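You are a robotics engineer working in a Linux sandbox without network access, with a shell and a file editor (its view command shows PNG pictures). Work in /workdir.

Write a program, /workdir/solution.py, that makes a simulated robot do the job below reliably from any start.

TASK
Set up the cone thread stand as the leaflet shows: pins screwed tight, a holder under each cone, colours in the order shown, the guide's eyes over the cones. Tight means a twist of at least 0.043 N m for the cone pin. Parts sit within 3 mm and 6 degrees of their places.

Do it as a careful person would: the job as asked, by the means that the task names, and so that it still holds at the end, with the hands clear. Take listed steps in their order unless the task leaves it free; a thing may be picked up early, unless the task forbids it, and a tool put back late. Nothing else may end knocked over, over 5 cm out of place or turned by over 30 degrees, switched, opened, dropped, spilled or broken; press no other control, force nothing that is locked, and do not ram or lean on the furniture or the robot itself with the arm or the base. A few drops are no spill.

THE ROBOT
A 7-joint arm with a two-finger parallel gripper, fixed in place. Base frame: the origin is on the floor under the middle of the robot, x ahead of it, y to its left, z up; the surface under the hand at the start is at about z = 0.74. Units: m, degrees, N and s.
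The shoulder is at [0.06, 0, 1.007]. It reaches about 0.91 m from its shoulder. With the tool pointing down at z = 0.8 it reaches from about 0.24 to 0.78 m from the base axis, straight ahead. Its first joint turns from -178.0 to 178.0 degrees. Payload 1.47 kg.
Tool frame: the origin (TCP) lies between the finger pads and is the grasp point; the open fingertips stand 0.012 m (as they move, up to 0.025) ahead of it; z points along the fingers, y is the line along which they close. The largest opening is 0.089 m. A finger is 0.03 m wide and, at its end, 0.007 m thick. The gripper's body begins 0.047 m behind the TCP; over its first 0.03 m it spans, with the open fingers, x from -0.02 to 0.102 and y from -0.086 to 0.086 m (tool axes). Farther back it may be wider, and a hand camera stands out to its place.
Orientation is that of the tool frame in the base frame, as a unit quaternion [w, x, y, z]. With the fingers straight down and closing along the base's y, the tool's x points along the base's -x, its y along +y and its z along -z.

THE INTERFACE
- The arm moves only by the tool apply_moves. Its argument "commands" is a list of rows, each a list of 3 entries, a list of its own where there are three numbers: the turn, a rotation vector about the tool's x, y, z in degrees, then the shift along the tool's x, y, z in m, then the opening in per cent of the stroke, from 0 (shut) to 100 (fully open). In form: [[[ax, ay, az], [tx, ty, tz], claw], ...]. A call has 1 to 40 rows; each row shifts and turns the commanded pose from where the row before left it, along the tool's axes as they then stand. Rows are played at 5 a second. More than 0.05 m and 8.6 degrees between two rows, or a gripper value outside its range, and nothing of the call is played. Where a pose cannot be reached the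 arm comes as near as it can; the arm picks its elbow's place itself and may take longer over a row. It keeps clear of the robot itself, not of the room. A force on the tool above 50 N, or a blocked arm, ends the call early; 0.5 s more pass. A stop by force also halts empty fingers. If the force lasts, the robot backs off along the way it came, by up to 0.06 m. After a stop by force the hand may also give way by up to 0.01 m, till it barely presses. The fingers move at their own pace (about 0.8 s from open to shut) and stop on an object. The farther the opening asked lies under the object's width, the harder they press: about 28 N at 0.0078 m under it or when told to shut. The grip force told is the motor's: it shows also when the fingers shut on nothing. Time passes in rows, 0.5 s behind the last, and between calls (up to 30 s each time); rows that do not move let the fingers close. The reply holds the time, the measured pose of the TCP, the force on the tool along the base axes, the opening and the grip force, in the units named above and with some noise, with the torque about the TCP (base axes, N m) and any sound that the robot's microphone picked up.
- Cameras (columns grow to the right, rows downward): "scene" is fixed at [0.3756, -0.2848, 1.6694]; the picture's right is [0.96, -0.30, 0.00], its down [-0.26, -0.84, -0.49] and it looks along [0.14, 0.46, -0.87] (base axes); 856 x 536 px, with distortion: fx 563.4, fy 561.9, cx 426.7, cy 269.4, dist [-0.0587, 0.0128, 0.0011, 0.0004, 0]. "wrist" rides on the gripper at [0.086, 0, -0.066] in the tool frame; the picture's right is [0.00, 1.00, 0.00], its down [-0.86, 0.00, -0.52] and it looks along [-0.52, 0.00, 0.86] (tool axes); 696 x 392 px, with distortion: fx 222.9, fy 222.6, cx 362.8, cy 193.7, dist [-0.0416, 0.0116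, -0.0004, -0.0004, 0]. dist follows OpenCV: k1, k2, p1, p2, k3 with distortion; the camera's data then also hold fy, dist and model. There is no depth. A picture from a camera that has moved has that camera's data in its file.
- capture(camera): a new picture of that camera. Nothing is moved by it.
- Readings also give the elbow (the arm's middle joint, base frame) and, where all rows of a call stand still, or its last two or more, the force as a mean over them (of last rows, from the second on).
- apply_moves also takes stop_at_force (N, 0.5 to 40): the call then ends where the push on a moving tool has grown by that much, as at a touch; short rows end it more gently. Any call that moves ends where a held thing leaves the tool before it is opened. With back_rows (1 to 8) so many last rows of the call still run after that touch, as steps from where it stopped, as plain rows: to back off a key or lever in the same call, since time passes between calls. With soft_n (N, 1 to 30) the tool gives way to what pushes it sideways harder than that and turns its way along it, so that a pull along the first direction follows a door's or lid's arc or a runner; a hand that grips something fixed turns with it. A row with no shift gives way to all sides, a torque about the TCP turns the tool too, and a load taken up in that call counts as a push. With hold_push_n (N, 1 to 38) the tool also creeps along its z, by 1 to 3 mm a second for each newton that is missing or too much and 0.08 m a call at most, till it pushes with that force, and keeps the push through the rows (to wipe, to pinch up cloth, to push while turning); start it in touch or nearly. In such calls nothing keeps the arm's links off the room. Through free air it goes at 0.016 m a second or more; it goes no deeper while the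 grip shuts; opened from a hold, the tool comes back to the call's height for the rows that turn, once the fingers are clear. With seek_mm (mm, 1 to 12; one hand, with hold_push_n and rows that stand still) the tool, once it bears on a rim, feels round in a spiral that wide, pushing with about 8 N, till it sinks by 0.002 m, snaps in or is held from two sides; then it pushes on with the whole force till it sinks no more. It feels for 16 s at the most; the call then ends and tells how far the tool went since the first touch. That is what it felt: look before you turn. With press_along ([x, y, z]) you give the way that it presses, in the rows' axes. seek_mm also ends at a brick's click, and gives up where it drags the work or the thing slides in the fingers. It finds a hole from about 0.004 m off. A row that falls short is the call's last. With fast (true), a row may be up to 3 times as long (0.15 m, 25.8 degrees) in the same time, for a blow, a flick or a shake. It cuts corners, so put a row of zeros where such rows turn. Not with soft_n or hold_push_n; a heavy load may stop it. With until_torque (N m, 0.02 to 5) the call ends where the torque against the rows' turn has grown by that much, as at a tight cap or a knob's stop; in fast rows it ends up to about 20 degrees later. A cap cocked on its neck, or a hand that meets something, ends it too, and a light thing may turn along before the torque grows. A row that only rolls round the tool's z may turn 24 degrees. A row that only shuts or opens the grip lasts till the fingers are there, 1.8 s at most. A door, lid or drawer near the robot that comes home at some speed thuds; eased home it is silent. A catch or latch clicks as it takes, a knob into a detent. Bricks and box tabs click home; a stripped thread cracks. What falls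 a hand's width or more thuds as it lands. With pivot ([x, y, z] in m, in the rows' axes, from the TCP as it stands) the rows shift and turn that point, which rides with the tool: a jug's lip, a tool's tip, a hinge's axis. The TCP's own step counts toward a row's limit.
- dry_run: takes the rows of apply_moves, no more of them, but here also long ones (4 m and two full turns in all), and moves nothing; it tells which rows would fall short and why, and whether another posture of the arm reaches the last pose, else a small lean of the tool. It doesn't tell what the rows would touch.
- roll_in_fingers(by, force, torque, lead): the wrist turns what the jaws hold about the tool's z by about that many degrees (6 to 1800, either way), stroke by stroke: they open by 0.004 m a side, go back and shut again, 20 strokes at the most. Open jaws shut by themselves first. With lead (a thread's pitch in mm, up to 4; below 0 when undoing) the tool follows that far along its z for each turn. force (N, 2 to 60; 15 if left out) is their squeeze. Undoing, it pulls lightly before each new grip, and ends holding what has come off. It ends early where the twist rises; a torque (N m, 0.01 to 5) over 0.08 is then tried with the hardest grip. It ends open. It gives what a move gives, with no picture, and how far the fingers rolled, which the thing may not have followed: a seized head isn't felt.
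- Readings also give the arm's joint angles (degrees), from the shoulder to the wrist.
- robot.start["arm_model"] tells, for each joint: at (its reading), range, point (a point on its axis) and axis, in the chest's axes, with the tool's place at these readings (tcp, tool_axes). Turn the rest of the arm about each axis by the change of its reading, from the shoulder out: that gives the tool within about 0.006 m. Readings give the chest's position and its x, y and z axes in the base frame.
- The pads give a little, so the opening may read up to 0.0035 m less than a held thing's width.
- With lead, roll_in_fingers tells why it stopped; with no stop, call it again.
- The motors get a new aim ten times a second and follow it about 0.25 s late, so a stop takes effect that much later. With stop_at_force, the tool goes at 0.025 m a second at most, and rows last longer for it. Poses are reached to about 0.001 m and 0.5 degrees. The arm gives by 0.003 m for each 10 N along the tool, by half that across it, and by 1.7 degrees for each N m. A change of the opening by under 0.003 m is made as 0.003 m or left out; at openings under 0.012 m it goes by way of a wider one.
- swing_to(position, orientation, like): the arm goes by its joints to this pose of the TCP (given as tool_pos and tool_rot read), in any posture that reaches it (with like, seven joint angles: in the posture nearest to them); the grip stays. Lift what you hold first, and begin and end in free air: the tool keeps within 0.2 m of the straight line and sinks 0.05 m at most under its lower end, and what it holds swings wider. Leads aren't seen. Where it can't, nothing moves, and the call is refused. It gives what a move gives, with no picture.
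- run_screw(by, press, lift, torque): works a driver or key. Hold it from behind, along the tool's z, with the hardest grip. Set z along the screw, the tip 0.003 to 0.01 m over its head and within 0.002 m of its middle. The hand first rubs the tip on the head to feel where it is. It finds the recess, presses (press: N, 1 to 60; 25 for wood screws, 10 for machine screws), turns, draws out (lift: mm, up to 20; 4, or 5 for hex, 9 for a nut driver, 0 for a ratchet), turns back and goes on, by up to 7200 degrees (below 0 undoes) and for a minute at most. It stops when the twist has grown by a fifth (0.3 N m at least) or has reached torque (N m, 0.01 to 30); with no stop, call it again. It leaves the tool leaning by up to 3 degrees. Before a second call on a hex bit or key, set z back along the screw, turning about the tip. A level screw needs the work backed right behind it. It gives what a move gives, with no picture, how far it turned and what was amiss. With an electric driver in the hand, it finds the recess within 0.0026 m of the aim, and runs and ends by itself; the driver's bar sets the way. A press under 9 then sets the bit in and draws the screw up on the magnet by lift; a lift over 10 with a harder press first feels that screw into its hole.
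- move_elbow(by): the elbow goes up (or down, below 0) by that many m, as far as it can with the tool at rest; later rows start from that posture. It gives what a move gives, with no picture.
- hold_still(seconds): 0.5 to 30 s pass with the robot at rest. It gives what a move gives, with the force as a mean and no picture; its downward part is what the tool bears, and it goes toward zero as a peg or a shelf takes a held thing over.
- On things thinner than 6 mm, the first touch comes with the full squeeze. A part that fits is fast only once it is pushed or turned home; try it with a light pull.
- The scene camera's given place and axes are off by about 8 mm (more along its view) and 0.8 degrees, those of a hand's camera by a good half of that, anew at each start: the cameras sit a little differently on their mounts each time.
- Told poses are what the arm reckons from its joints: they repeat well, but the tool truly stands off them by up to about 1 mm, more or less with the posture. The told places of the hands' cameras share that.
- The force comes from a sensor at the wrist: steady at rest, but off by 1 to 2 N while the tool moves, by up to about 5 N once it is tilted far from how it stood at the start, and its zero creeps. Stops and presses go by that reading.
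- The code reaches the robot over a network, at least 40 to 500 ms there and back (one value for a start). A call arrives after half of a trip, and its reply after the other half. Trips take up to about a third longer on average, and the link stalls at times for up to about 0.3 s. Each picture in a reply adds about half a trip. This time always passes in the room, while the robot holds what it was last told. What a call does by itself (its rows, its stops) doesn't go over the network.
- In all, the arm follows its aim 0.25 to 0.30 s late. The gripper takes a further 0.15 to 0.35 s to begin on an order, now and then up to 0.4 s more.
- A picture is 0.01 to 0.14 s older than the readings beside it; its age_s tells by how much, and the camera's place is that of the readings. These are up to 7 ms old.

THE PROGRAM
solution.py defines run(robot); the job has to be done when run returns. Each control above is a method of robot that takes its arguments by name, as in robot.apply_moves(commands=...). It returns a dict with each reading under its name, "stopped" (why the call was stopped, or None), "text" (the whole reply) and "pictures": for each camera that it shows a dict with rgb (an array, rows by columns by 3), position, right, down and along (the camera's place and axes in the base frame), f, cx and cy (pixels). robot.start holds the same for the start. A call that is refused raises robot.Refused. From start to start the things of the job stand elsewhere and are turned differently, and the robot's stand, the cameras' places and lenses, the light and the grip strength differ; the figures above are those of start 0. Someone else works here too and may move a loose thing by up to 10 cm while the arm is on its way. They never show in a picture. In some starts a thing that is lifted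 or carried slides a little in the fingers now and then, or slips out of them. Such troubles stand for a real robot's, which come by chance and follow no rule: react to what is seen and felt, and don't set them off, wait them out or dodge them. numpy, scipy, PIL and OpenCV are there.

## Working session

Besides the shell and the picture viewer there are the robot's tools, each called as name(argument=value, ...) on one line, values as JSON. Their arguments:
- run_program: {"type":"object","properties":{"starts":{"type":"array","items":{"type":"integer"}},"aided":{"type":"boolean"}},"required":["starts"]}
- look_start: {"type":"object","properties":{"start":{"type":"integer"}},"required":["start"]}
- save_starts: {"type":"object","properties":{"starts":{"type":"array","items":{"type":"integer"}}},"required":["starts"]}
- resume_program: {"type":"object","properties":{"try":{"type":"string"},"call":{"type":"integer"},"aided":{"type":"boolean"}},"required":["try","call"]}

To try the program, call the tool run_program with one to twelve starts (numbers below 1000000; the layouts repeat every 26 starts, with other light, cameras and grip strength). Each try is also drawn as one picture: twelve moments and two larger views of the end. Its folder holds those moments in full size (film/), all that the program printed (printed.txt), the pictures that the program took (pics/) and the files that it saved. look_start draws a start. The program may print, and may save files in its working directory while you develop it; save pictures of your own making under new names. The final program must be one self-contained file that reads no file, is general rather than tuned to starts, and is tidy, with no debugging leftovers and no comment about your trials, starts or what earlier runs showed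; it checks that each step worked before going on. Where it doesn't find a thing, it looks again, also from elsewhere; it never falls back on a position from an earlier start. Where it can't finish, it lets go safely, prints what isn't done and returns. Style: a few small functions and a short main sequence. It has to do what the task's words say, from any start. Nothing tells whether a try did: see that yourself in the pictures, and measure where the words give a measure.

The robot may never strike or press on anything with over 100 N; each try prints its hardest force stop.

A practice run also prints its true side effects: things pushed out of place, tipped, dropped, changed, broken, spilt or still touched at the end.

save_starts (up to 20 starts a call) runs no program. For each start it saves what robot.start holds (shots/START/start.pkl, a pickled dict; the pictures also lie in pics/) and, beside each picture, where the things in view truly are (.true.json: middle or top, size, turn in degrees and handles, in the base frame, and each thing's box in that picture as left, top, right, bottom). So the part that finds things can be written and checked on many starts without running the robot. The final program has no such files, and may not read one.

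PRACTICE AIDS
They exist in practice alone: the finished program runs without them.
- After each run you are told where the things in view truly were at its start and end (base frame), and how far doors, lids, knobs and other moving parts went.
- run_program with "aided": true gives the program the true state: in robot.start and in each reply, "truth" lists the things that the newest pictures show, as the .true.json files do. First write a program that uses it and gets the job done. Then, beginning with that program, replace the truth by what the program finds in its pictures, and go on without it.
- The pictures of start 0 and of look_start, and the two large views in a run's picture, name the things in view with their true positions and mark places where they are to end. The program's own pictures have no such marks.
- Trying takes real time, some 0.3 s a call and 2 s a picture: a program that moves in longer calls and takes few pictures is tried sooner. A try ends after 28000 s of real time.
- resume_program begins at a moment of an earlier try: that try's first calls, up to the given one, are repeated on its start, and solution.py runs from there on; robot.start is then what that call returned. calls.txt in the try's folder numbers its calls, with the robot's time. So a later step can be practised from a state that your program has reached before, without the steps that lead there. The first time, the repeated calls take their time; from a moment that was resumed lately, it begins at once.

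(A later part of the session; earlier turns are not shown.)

View /workdir/runs/029_start11/film.png

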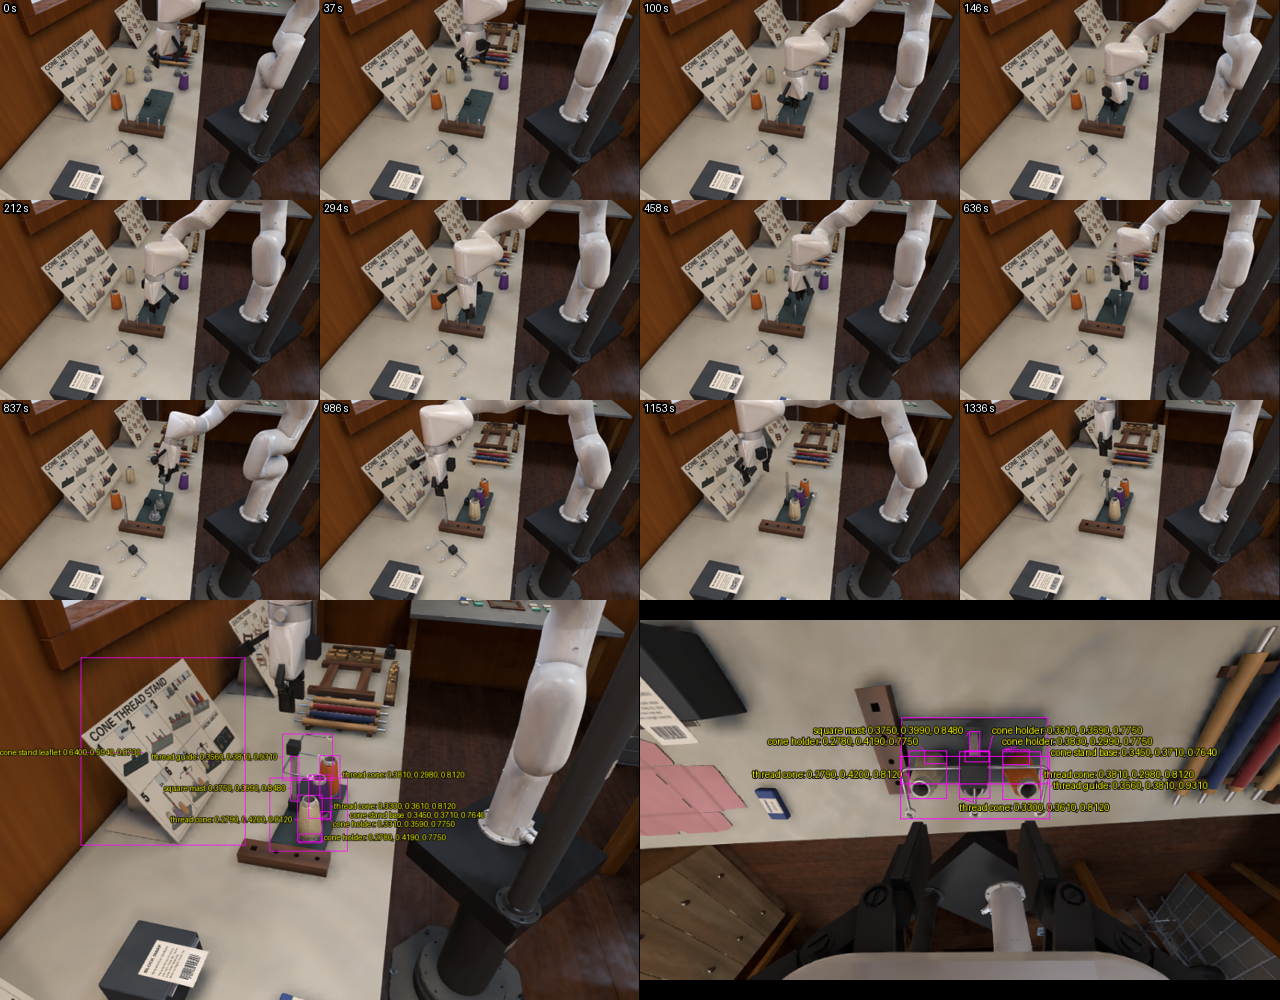

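```bash
cd /workdir && ls && wc -l src/* && cat src/p4_task.py
```

```text
__pycache__
build.sh
dev
lg.sh
mont.py
pics
runs
shots
sm.sh
solution.py
src
start0
t1.sh
t2.sh
tmp
  271 src/p1_shapes.py
  405 src/p2_vision.py
  239 src/p3_arm.py
  548 src/p4_task.py
 1463 total


# ---------------------------------------------------------------- choosing grips

TILTS = (0, 15, 30, 45, 60, -15, -30)
RISE = 0.055                                        # how far over a grip the hand stops and looks
ROOM = 0.028                                        # how much wider than a part the fingers open
LYING = {PIN: 90, MAST: 90, HOLDER: 106, CONE: 95}  # how far parts lean when they lie
RIGHTING = {HOLDER: (0, 20, 35), CONE: (0, 8), GUIDE: (0,)}     # the leans from which parts come to stand
THREAD = 0.006                                      # how far a pin is screwed down
TIGHT = 0.043                                       # N m


@dataclass
class Grip:
    turn: float = 0.0                               # of the hand about the part's axis
    tilt: float = 0.0
    level: float = 0.046                            # how far down on the part the fingers reach
    width: float = PIN_WIDTH                        # of the part there
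    opening: float = PIN_WIDTH + ROOM
    skew: float = 0.0                               # the closing fingers turn a square part straight by this
    cost: float = np.inf


def grip_pose(part, grip):
    """The tool pose that takes the part, with the fingertips just clear of what it rests on."""
    across = (part.pose @ frame(yaw=grip.turn))[:3, 1]
    tool = hand((0, 0, 0), bearing(np.cross(across, UP)) + grip.skew, grip.tilt, np.degrees(np.arcsin(across[2])))
    level = grip.level + abs(part.pose[:3, 2] @ tool[:3, :3]) @ [0.015, 0, PAD]
    tool = shifted(tool, apply(part.pose, UP * level)) @ frame(UP * (PAD - finger_reach(grip.width)))
    rise = part.cloud[:, 2].min() + 0.0012 - min(lowest_point(tool, grip.width), lowest_point(tool, grip.opening))
    return shifted(tool, unit(np.cross(across, np.cross(UP, across))) * max(0.0, rise) / norm(across[:2]))


def gripped(part, grip, tool):
    """The part in the tool frame, once the closing fingers have squared and centred it."""
    pose = inv(tool) @ part.pose
    centre, axis, across = apply(pose, UP * grip.level) * [1, 0, 1], unit(pose[:3, 2] * [1, 0, 1]), [0, -1, 0]
    pose[:3] = np.c_[np.cross(across, axis), across, axis, centre - grip.level * axis]
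    return replace(part, pose=pose @ frame(yaw=-grip.turn * (part.kind is GUIDE)))


def well_held(load, grip):
    """Whether the load's axis passes between the pads, and the load keeps clear of the hand's body."""
    axis = apply(load.pose, np.linspace(UP * 0, UP * load.kind.height, 90))
    between = (abs(axis[:, 0]) < 0.0135) & (axis[:, 2] < finger_reach(grip.width) - 0.0015)
    return between.any() and min(solid.gap(load.cloud) for solid in hand_solids(0)[:2] + hand_solids(0)[-2:]) > 0.004


def awkwardness(tilt):
    return (tilt / (35 if tilt > 0 else 22)) ** 2 if -62 < tilt < 80 else np.inf


def grips(part):
    """The ways to take the part, the plainest first."""
    kind, found = part.kind, []
    rolls = {turn: abs((part.pose @ frame(yaw=turn))[2, 1]) for turn in range(0, 360, min(kind.symmetry, 90))}
    holds = list(enumerate(kind.holds.items()))[:1 if part.plumb else None]
    for turn, tilt, (rank, (level, width)), room, skew in product(
            rolls, TILTS, holds, (ROOM, 0.012), (0, -10, 10) if kind is GUIDE else (0,)):
        cost = awkwardness(tilt) + 10 * rolls[turn] + rank + 6 * (room < ROOM) + 0.3 * abs(skew)
        found += [Grip(turn, tilt, level * MM, width * MM, width * MM + room, skew, cost)] * int(rolls[turn] < 0.72)
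    return sorted(found, key=lambda grip: grip.cost)


def best_goal(load, opening, place, room, limit=np.inf):
    """How awkward it is to set the load down at the place (infinite if over limit), and at which of its goals."""
    tools, best = [goal @ inv(load.pose) for goal in place.goals], (np.inf, None)
    for cost, index in sorted((awkwardness(tilt_of(tool)) + 10 * abs(tool[2, 1]), i) for i, tool in enumerate(tools)):
        if cost + 0.5 < limit:
            cost += room.strain(tools[index], place.hover, opening)
            best, limit = ((cost, index), cost) if cost < limit else (best, limit)
    return best


def takings(part, room, limit=np.inf):
    """The grips that are free, the plainest first, each with the load that it gives."""
    for grip in grips(part):
        if grip.cost > limit:
            break
        tool = grip_pose(part, grip)
        grip.cost += room.strain(tool, RISE, grip.opening)
        if grip.cost < limit and well_held(gripped(part, grip, tool), grip):
            yield grip, gripped(part, grip, tool)


def best_grip(ways, place, room, limit=np.inf):
    """Of the takings, the grip with which the part is best brought to the place; its cost is infinite if over limit."""
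    best = Grip()
    for grip, load in ways:
        cost = grip.cost + best_goal(load, grip.opening, place, room, limit - grip.cost)[0]
        best, limit = (replace(grip, cost=cost), cost) if cost < limit else (best, limit)
    return best


def free_spots(part, room):
    """Spots on the bare table near the part that are far from other things."""
    spots = np.stack(np.meshgrid(np.arange(-0.3, 0.9, 0.02), np.arange(-0.6, 0.9, 0.02), TABLE), -1).reshape(-1, 3)
    spots = spots[(room.beyond(spots) < 0) & (support(spots, room.parts) == TABLE)]
    merits = (np.minimum(room.floor.query(spots[:, :2])[0], 0.05 - room.beyond(spots)).clip(0, 0.12)
              - 0.1 * norm(spots - part.middle, axis=1) - 0.2 * abs(norm((spots - SHOULDER)[:, :2], axis=1) - 0.47))
    for _ in range(5):
        spot = spots[np.argmax(merits)]
        merits[norm(spots - spot, axis=1) < 0.07] = -1
        yield spot


def resting(kind, spot, leans, room):
    """The poses with these leans in which a part of the kind has room at the spot, grouped by their heading."""
    for lean, yaw in product(leans, range(0, 360, 30)):
        points = apply(frame((0, 0, 0), yaw, lean), kind.cloud)
        shift = spot - [*points.mean(0)[:2], points[:, 2].min()]
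        if room.floor.query((points + shift)[:, :2])[0].min() > 0.015 and room.beyond(points + shift).max() < 0.02:
            yield [frame(shift, yaw, lean) @ frame(yaw=turn) for turn in ((0, 180) if lean else (0,))]


def stopovers(part, place, room):
    """Places on the table where the part may be stood or laid, each with the place to aim for from there, if any."""
    kind, spots = part.kind, list(free_spots(part, room))
    if kind in (HOLDER, CONE):
        stands = [Place(sum(resting(kind, spot, RIGHTING[kind], room), [])) for spot in spots]
        yield from ((stand, None) for stand in stands)
    for index, spot in enumerate(spots):
        for poses in resting(kind, spot, RIGHTING[kind] if kind is GUIDE else [LYING[kind]], room):
            yield Place(poses), stands[index] if kind in (HOLDER, CONE) else place


def next_leg(part, place, room):
    """The grip and the place for the part's next move: its seat, or on the way there a place on the table."""
    ways, best, limit = list(takings(part, room, 5 if part.plumb else np.inf)), None, np.inf
    if part.plumb or part.kind in (PIN, MAST):
        grip = best_grip(ways, place, room)
        if grip.cost == np.inf:
            ways = list(takings(part, room))
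            grip = best_grip(ways, place, room)
        if grip.cost < np.inf:
            return grip, place
    for stop, onward in stopovers(part, place, room):
        grip = best_grip(ways, stop, room, limit - 20 * bool(onward))
        cost = grip.cost + 20 * bool(onward)
        if onward and cost < limit:
            there = replace(part, pose=stop.goals[0])
            cost += best_grip(takings(there, room, min(8, limit - cost)), onward, room, limit - cost).cost
        best, limit = ((grip, stop), cost) if cost < limit else (best, limit)
    if not best:
        raise Trouble(f"there is no way to take the {part}")
    return best


def best_stroke(pin, room):
    """The grip that begins the widest stroke with which the hand can screw the pin, and that stroke's span."""
    turns, strokes = azimuth(pin.position) - bearing(pin.pose[:3, 0]) + np.arange(140, -141, -10), []

    def free(grip):
        tool = grip_pose(pin, grip)
        return min(spare_reach(tool), room.clearance(tool, grip.opening)) > 0.01

    for tilt in (0, 8, 15, 22, 30):
        for fits, run in groupby([Grip(turn, tilt) for turn in turns], free):
            run = list(run)
            while fits and run and room.strain(grip_pose(pin, run[0]), RISE, run[0].opening) == np.inf:
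                run.pop(0)
            if fits and len(run) > 3:
                strokes.append((run[0], run[0].turn - run[-1].turn))
    if not strokes:
        raise Trouble("there is no room to turn the pin")
    return max(strokes, key=lambda stroke: stroke[1] * (1 if stroke[0].tilt else 2) - 2 * stroke[0].tilt)


# ---------------------------------------------------------------- knowing where the parts are

def round_shoulder(around, radius, height=0.0):
    return np.r_[SHOULDER[:2] + radius * frame(yaw=around)[:2, 0], TABLE + height]


class Bench:
    """The arm, and what it knows of the parts."""

    def __init__(self, robot):
        self.arm, self.mount = Arm(robot), np.eye(4)
        self.bare = np.eye(3, 2) * MM               # the corners of the table that is known to be bare
        self.held = self.load = self.grip = None    # the part in the fingers, its copy in the tool frame, its grip
        self.target, self.mishaps = np.eye(4), []   # where the hand went last, and where things have gone wrong
        unknown = frame(round_shoulder(30, 0.5))
        self.base, rack = Part(BASE, unknown, lost=True), Part(RACK, unknown, lost=True)
        self.parts = [self.base, rack] + [Part(CONE, unknown, colour, lost=True) for colour in COLOURS]
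        self.parts += [Part(kind, unknown, lost=True) for kind in (HOLDER, HOLDER, HOLDER, GUIDE)]
        for kind, at in zip((PIN, PIN, PIN, MAST), RACK_PINS + [RACK_MAST]):
            seat = seat_in(rack, at, kind)
            self.parts.append(Part(kind, seat.goals[0], carrier=rack, seats=[seat]))

    def others(self, *parts):
        return [part for part in self.parts if part not in parts and not (part.carrier or part).lost]

    def room(self, *without):
        return Room(self.others(*without), self.bare, self.mishaps)

    def look(self):
        picture = self.arm.robot.capture(camera="wrist")["pictures"]["wrist"]
        return View(picture, self.arm.tool, self.arm.opening, self.mount)

    def go(self, poses, step=0.045, **options):
        """Goes through the poses, minding the load; returns why it was stopped, if so."""
        stopped = self.arm.follow(poses, step, **options)
        if self.held and ("left the tool" in (stopped or "") or self.arm.opening < self.grip.width - 0.007):
            part = self.held
            part.pose = self.arm.tool @ self.load.pose
            self.let_go()
            raise Trouble(f"the {part} slipped out")
        return stopped

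    def let_go(self):
        """Opens the fingers and draws them off."""
        self.held = self.load = None
        self.arm.grip(self.grip.opening)
        self.go([shifted(self.arm.tool, UP * RISE)])

    def travel(self, tool, opening=STROKE):
        """Goes to the pose; empty fingers take the opening on the way."""
        arm, self.target = self.arm, tool
        if not self.held:
            arm.claw = 100 * opening / STROKE
        for last in (False, True):
            near = close(arm.tool, tool, 0.012, 8)
            way = [tool] if near else self.room().route(arm.tool, tool, max(arm.opening, opening * (not self.held)), self.load)
            if arm.can_follow(way) and not self.go(way) and close(arm.tool, tool, 0.008, 3) and not arm.flipped:
                return arm.raise_elbow()
            if not last:
                self.untangle(azimuth(tool[:3, 3]))
        raise Trouble("the hand didn't get to its place")

    def lift(self):
        """Raises the hand over all that stands on the table."""
        self.go([within_reach(shifted(self.arm.tool, UP * max(0.0, ALOFT - lowest_point(self.arm.tool, 0, self.load))))])

    def untangle(self, around):
        """Brings the arm into its plain posture, high over the table."""
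        self.lift()
        tool = hand(round_shoulder(around, 0.45), around)
        self.arm.swing(shifted(tool, UP * (ALOFT + 0.05 - lowest_point(tool, 0, self.load))))

    def circle(self, spot, height=0.245):
        """Four pictures from all round a spot."""
        above, views = within_reach(hand([*spot[:2], TABLE + height], 0))[:3, 3], []
        for turn in np.array([-135, -45, 45, 135]) * (1 if wrap(heading_of(self.arm.tool) - azimuth(above)) < 0 else -1):
            self.travel(hand(above, azimuth(above) + turn))
            views.append(self.look())
        return views

    def survey(self):
        """Finds the base, works out from it how the camera sits, and then finds the other parts."""
        arm, views, slabs = self.arm, [], []
        self.lift()
        for radius in (0.52, 0.42, 0.6):
            for around in sorted(range(-25, 90, 27), reverse=bool(azimuth(arm.tool[:3, 3]) > 30)) * (not slabs):
                (self.travel if views else arm.swing)(hand(round_shoulder(around, radius, 0.32), around, 28))
                views.append(self.look())
            slabs = slabs or locate(SLAB, views[-5:])
        if slabs:
            views += self.circle(slabs[0].position)
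            calibrate(views[-4:], slabs[0], [], (20, 14, 10, 6, 4, 3))
            self.review(views[-4:], [BASE])
        if self.base.lost:
            raise Trouble("the base wasn't found")
        self.mount = calibrate(views, self.base, [], (6, 4, 3, 2))
        self.review(views, [RACK, CONE, HOLDER, GUIDE])
        self.mount = calibrate(views, self.base, self.others(self.base), (3, 2))

    def update(self, part, pose):
        """Takes the part's new pose; what stands in it goes with it, and the table under it is bare."""
        for other in self.parts:
            if other.carrier is part:
                other.pose = pose @ inv(part.pose) @ other.pose
        part.pose, part.lost = pose, False
        points = np.vstack([self.bare[norm(self.bare, axis=1) > 0.01], part.cloud[:, :2]])
        self.bare = points[ConvexHull(points).vertices]

    def review(self, views, kinds=(CONE, HOLDER, GUIDE)):
        """Takes from the pictures the places of standing parts that were lost or have been moved."""
        for kind in kinds:
            loose = [part for part in self.parts if part.kind is kind and not part.carrier and part is not self.held]
            others = self.others(*loose, *[part for part in self.parts if part.carrier in loose])
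            found = locate(FULL_RACK if kind is RACK else kind, views, others) if loose else []
            found = [seen for seen in found if seen.score > 0.25 and support(seen.position[None], others) == TABLE]

            def shift(part, seen):
                return 0.02 if part.lost else norm(part.position - seen.position)

            for seen in sorted(found, key=lambda seen: min(shift(part, seen) for part in loose) >= 0.02):
                part = min(loose, key=lambda part: shift(part, seen) + (part.colour != seen.colour), default=None)
                if part and part.colour == seen.colour and shift(part, seen) < 0.13:
                    loose.remove(part)
                    self.update(part, seen.pose)

    def confirm(self, part, view, slack=5):
        """Takes the part's place from the picture; it is lost if the picture doesn't show it about where it should be."""
        held = [replace(self.load, pose=view.tool @ self.load.pose)] if self.held else []
        seen = sighted(view, part, self.others(part) + held, slack)
        if seen.score < CLEAR:
            part.lost = True
            raise Trouble(f"the {part} isn't where it was")
        self.update(part, seen.pose)

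    def scan(self, part, spot):
        """The lost part as it is likeliest seen from all round a spot."""
        views, room = self.circle(spot, max(0.245, part.kind.height + 0.09)), self.room()
        self.review(views, [BASE, RACK, CONE, HOLDER, GUIDE])
        if part.kind in (BASE, RACK) or (part.kind in (CONE, HOLDER) and not part.lost):
            return replace(part, score=float(not part.lost))
        return locate_fallen(part, views, self.others(part), lambda places: (6 * room.beyond(places)).clip(0, 0.5)
                             + norm((places - spot)[:, :2], axis=1))

    def search(self, part):
        """Looks for a lost part: from here, from all round where it was last, and then all over the table."""
        if part.kind in (CONE, HOLDER):
            self.review([self.look()], [part.kind])
        spots = np.array([round_shoulder(*polar) for polar in product(range(-30, 100, 30), (0.4, 0.62))])
        spots = sorted(spots[self.room().beyond(spots) < 0.12], key=lambda spot: norm(spot - part.middle))
        best = replace(part, score=float(not part.lost))
        for spot in [part.middle] + spots:
            if best.score < SURE:
                found = self.scan(part, spot)
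                if part.lost and found.score > FAINT and norm((found.middle - spot)[:2]) > 0.12:
                    found = self.scan(part, found.middle)
                best = max(best, found, key=lambda fit: fit.score)
        if best.score < FAINT:
            raise Trouble(f"the {part} wasn't found")
        self.update(part, best.pose)
        for seat in part.seats:
            if any(close(best.pose, goal, 0.005, 9) for goal in seat.goals):
                part.pose, part.carrier = seat.goals[0], seat.carrier


# ---------------------------------------------------------------- handling the parts

class Fitter(Bench):
    """Takes parts and seats them."""

    def reach_round(self, part, grip):
        """Brings the open fingers down round the part, looking at it on the way."""
        planned, self.grip = grip_pose(part, grip), grip
        self.travel(shifted(planned, UP * RISE), grip.opening)
        view, standing = self.look(), part.plumb and part.kind.name in LOOKS and not part.carrier
        self.review([view])
        if standing or part.carrier:
            self.confirm(part.carrier or part, view)
        tool = grip_pose(part, grip)
        if not close(tool, planned, 0.01, 6) or self.room(part).clearance(tool, grip.opening, above=tool[2, 3]) < 0:
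            raise Trouble(f"the {part} or its neighbour has been moved")
        self.go([shifted(tool, UP * (RISE - 0.005))])
        self.go([tool], stop_at_force=8)
        if standing:
            self.confirm(part, self.look(), 2)
        if not close(self.arm.tool, grip_pose(part, grip), 0.004, 4):
            part.lost = not part.carrier
            self.let_go()
            raise Trouble(f"the fingers didn't get round the {part}")

    def pinch(self, part):
        """Shuts the fingers on the part."""
        self.arm.grip(0)
        if not -0.005 < self.arm.opening - self.grip.width < 0.016:
            part.lost, part.carrier = True, None
            self.let_go()
            raise Trouble(f"the fingers missed the {part}")

    def take(self, part, grip):
        self.reach_round(part, grip)
        self.pinch(part)
        self.held, self.load = part, gripped(part, grip, self.arm.tool)
        part.lost, part.carrier = True, None
        self.go([shifted(self.arm.tool, UP * 0.03)], 0.015)

    def check_load(self, view):
        """Takes from the picture how the part now sits in the fingers, where it may have slid or turned."""
        held, others = replace(self.load, pose=view.tool @ self.load.pose), self.others()
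        pads = frame(apply(view.tool, UP * (finger_reach(view.opening) - PAD)), heading_of(view.tool))
        fits = [refine([view], held, (1, 1, 0, 0, 0, 0), others, pads, reaches=(4, 3, 2, 2))]
        for drop, pitch in product((0, 6, 12), (0, -6, 6)):
            slid = replace(held, pose=pads @ frame(-UP * drop * MM, 0, pitch) @ inv(pads) @ held.pose)
            fits.append(refine([view], slid, (3, 1, 4, 0, 4, 0), others, pads))
        scores = [agreement(view, fit, others) + 0.2 * (fit is fits[0]) for fit in fits]
        if max(scores) > CLEAR + 0.2:
            self.load.pose = inv(view.tool) @ fits[np.argmax(scores)].pose

    def aim(self, place):
        """Holds the load over the place; returns the pose in which it will stand there."""
        _, best = best_goal(self.load, self.grip.opening, place, self.room())
        for _ in range(0 if best is None else 4):
            tool = place.goals[best] @ inv(self.load.pose)
            if self.room().strain(tool, place.hover, self.grip.opening) == np.inf:
                break
            self.travel(shifted(tool, UP * place.hover))
            view = self.look()
            self.check_load(view)
            if place.carrier and tilt_of(tool) > -35:   # else the camera sees it edge on
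                self.confirm(place.carrier, view)
            if close(place.goals[best] @ inv(self.load.pose), tool, 0.005, 3):
                return place.goals[best]
        raise Trouble(f"the {self.held} couldn't be lined up")

    def lower(self, tool, start):
        """Lowers the load from start over the pose till it bears; returns how high over the pose the tool then is."""
        arm = self.arm
        self.go([shifted(arm.tool, UP * max(0.0, tool[2, 3] + start - arm.tool[2, 3])), shifted(tool, UP * start)], 0.015)
        if not self.go([shifted(tool, UP * (start - 0.003))], stop_at_force=4):
            self.go([shifted(tool, -UP * 0.008)], 0.003, stop_at_force=4)
        return arm.tool[2, 3] - tool[2, 3]

    def seat(self, tool, place):
        """Lowers the load into its seat by touch, trying round about where it bears too early."""
        arm, kind, depth, start = self.arm, self.held.kind, place.depth, place.hover
        if kind is PIN:                             # its hole is shallow, so the rim's height is felt first
            beside = shifted(tool, unit((SHOULDER - tool[:3, 3]) * [1, 1, 0]) * 0.006)
            tool, start = shifted(tool, UP * (self.lower(beside, start + 0.008) - depth)), depth + 0.007
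        sways, rim = kind is GUIDE, depth - 0.0015  # the mast would follow a guide that slides on it
        for offset in [(0, 0, 0)] + ring(0.0018, 0, 6) + ring(0.0034, 0, 12) * sways:
            if self.lower(shifted(tool, offset), start) > rim and not sways:
                arm.press(5, seek_mm=2)
            for _ in range(3):
                if 0.003 < arm.tool[2, 3] - tool[2, 3] < rim:
                    arm.press(40, soft_n=2)
            if arm.tool[2, 3] - tool[2, 3] < depth / 2:
                return
            start = arm.tool[2, 3] - tool[2, 3] + 0.007
        self.go([shifted(tool, UP * place.hover)], 0.015)
        raise Trouble(f"the {self.held} didn't go in")

    def set_down(self, place):
        """Sets the load down at the place and lets it go; it counts as lost till it is seen there."""
        part, goal = self.held, self.aim(place)
        if place.carrier:
            self.seat(goal @ inv(self.load.pose), place)
        else:
            self.lower(goal @ inv(self.load.pose), place.hover)
        part.pose = goal
        self.let_go()
        if place.carrier and (part.kind is PIN or self.sits(part)):
            part.lost, part.carrier = False, place.carrier

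    def sits(self, part):
        """Whether a picture shows the part at its place on the base."""
        view = self.look()
        seen = refine([view], part, (1, 1, 3, 1, 1, 2 * part.kind.square), self.others())
        down = seen.position[2] - part.position[2] < 0.006
        return down and close(seen.pose, part.pose, 0.01, 5) and agreement(view, seen, self.others()) > CLEAR

    def put_aside(self):
        """Sets the load down on the table."""
        room = self.room()
        stops = [(best_goal(self.load, self.grip.opening, stop, room)[0] + 20 * bool(onward), stop)
                 for stop, onward in stopovers(self.held, None, room)]
        self.set_down(min(stops, key=lambda stop: stop[0], default=(0, Place([])))[1])

    def stroke(self, pin, angle, tilt, steps=1):
        """Grips the pin, turns it and goes back with the fingers open; returns the twist after each step."""
        arm, twists = self.arm, []
        idle = arm.twist(pin.position)
        self.pinch(pin)
        for _ in range(steps):
            arm.wind(angle / steps, tilt)
            twists.append(arm.twist(pin.position))
        arm.grip(PIN_WIDTH + 0.014)
        idle = (idle + arm.twist(pin.position)) / 2
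        arm.wind(-angle, tilt)
        return np.array(twists) - idle

    def screw(self, pin):
        """Runs the pin down its thread, then tightens it in short strokes till the fingers slip on it."""
        grip, span = best_stroke(pin, self.room(pin))
        self.reach_round(pin, grip)
        start, left, firm = grip_pose(pin, grip), 360 * THREAD / PITCH - 120, []
        while left > -900 and not (len(firm) > 1 and max(firm) > 1.2 * TIGHT):
            if not close(self.arm.tool, start, 0.0015, 2):
                self.go([start])
            angle = min(span, max(left, 50))
            twists = self.stroke(pin, angle, grip.tilt, 1 if left > 0 else 5)
            if left <= 0 and np.median(twists) > 0.6 * TIGHT:
                firm.append(max(twists))
            left -= angle
        self.let_go()
        if left <= -900:
            raise Trouble("the pin didn't get tight")
        pin.pose = shifted(pin.pose, -UP * THREAD)

    def advance(self, part, place):
        """Does the next thing that the part needs; returns whether it is then fitted."""
        for needed in (self.base, part.carrier or part):
            if needed.lost and needed is not self.held:
                self.search(needed)
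        if part.carrier is self.base:
            if part.kind is PIN:
                self.screw(part)
            return True
        if not self.held:
            grip, place = next_leg(part, place, self.room(part))
            self.take(part, grip)
        self.set_down(place)
        return False

    def effort(self, part, place):
        room = self.room(part)
        return np.inf if (part.carrier or part).lost else best_grip(takings(part, room, 5), place, room).cost

    def fit(self, kind, at, colour=""):
        """Seats a part of the kind at a place of the base, taking it up again wherever it gets to."""
        place, misses, self.mishaps = seat_in(self.base, at, kind), 0, []
        part = min((part for part in self.parts if (part.kind, part.colour) == (kind, colour)
                    and part.carrier is not self.base), key=lambda part: self.effort(part, place))
        part.seats.append(place)
        for _ in range(14):
            try:
                if self.held and misses > 1:
                    self.put_aside()
                if self.advance(part, place):
                    return
            except Trouble as trouble:
                print(f"Trying again, as {trouble}.")
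                self.mishaps.append(self.target)
                misses = misses + 1 if self.held else 0
        raise Trouble(f"the {part} couldn't be fitted")

    def withdraw(self):
        """Sets down what the hand still holds, and lifts it clear."""
        if self.held:
            try:
                self.put_aside()
            except Trouble:
                if self.held:
                    self.go([shifted(self.arm.tool, -UP * 0.25)], stop_at_force=4)
                    self.let_go()
        self.lift()


STEPS = ([(PIN, at) for at in HOLES] + [(HOLDER, at) for at in HOLES]
         + [(CONE, at, colour) for at, colour in zip(HOLES, COLOURS)] + [(MAST, SOCKET), (GUIDE, SOCKET)])


def run(robot):
    fitter, steps = Fitter(robot), list(STEPS)
    try:
        fitter.survey()
        while steps:
            fitter.fit(*steps[0])
            steps.pop(0)
    except (Trouble, robot.Refused) as trouble:
        print(f"Stopped, as {trouble}. Not fitted:", ", ".join(" ".join([*colour, kind.name]) for kind, _, *colour in steps))
    fitter.withdraw()
```

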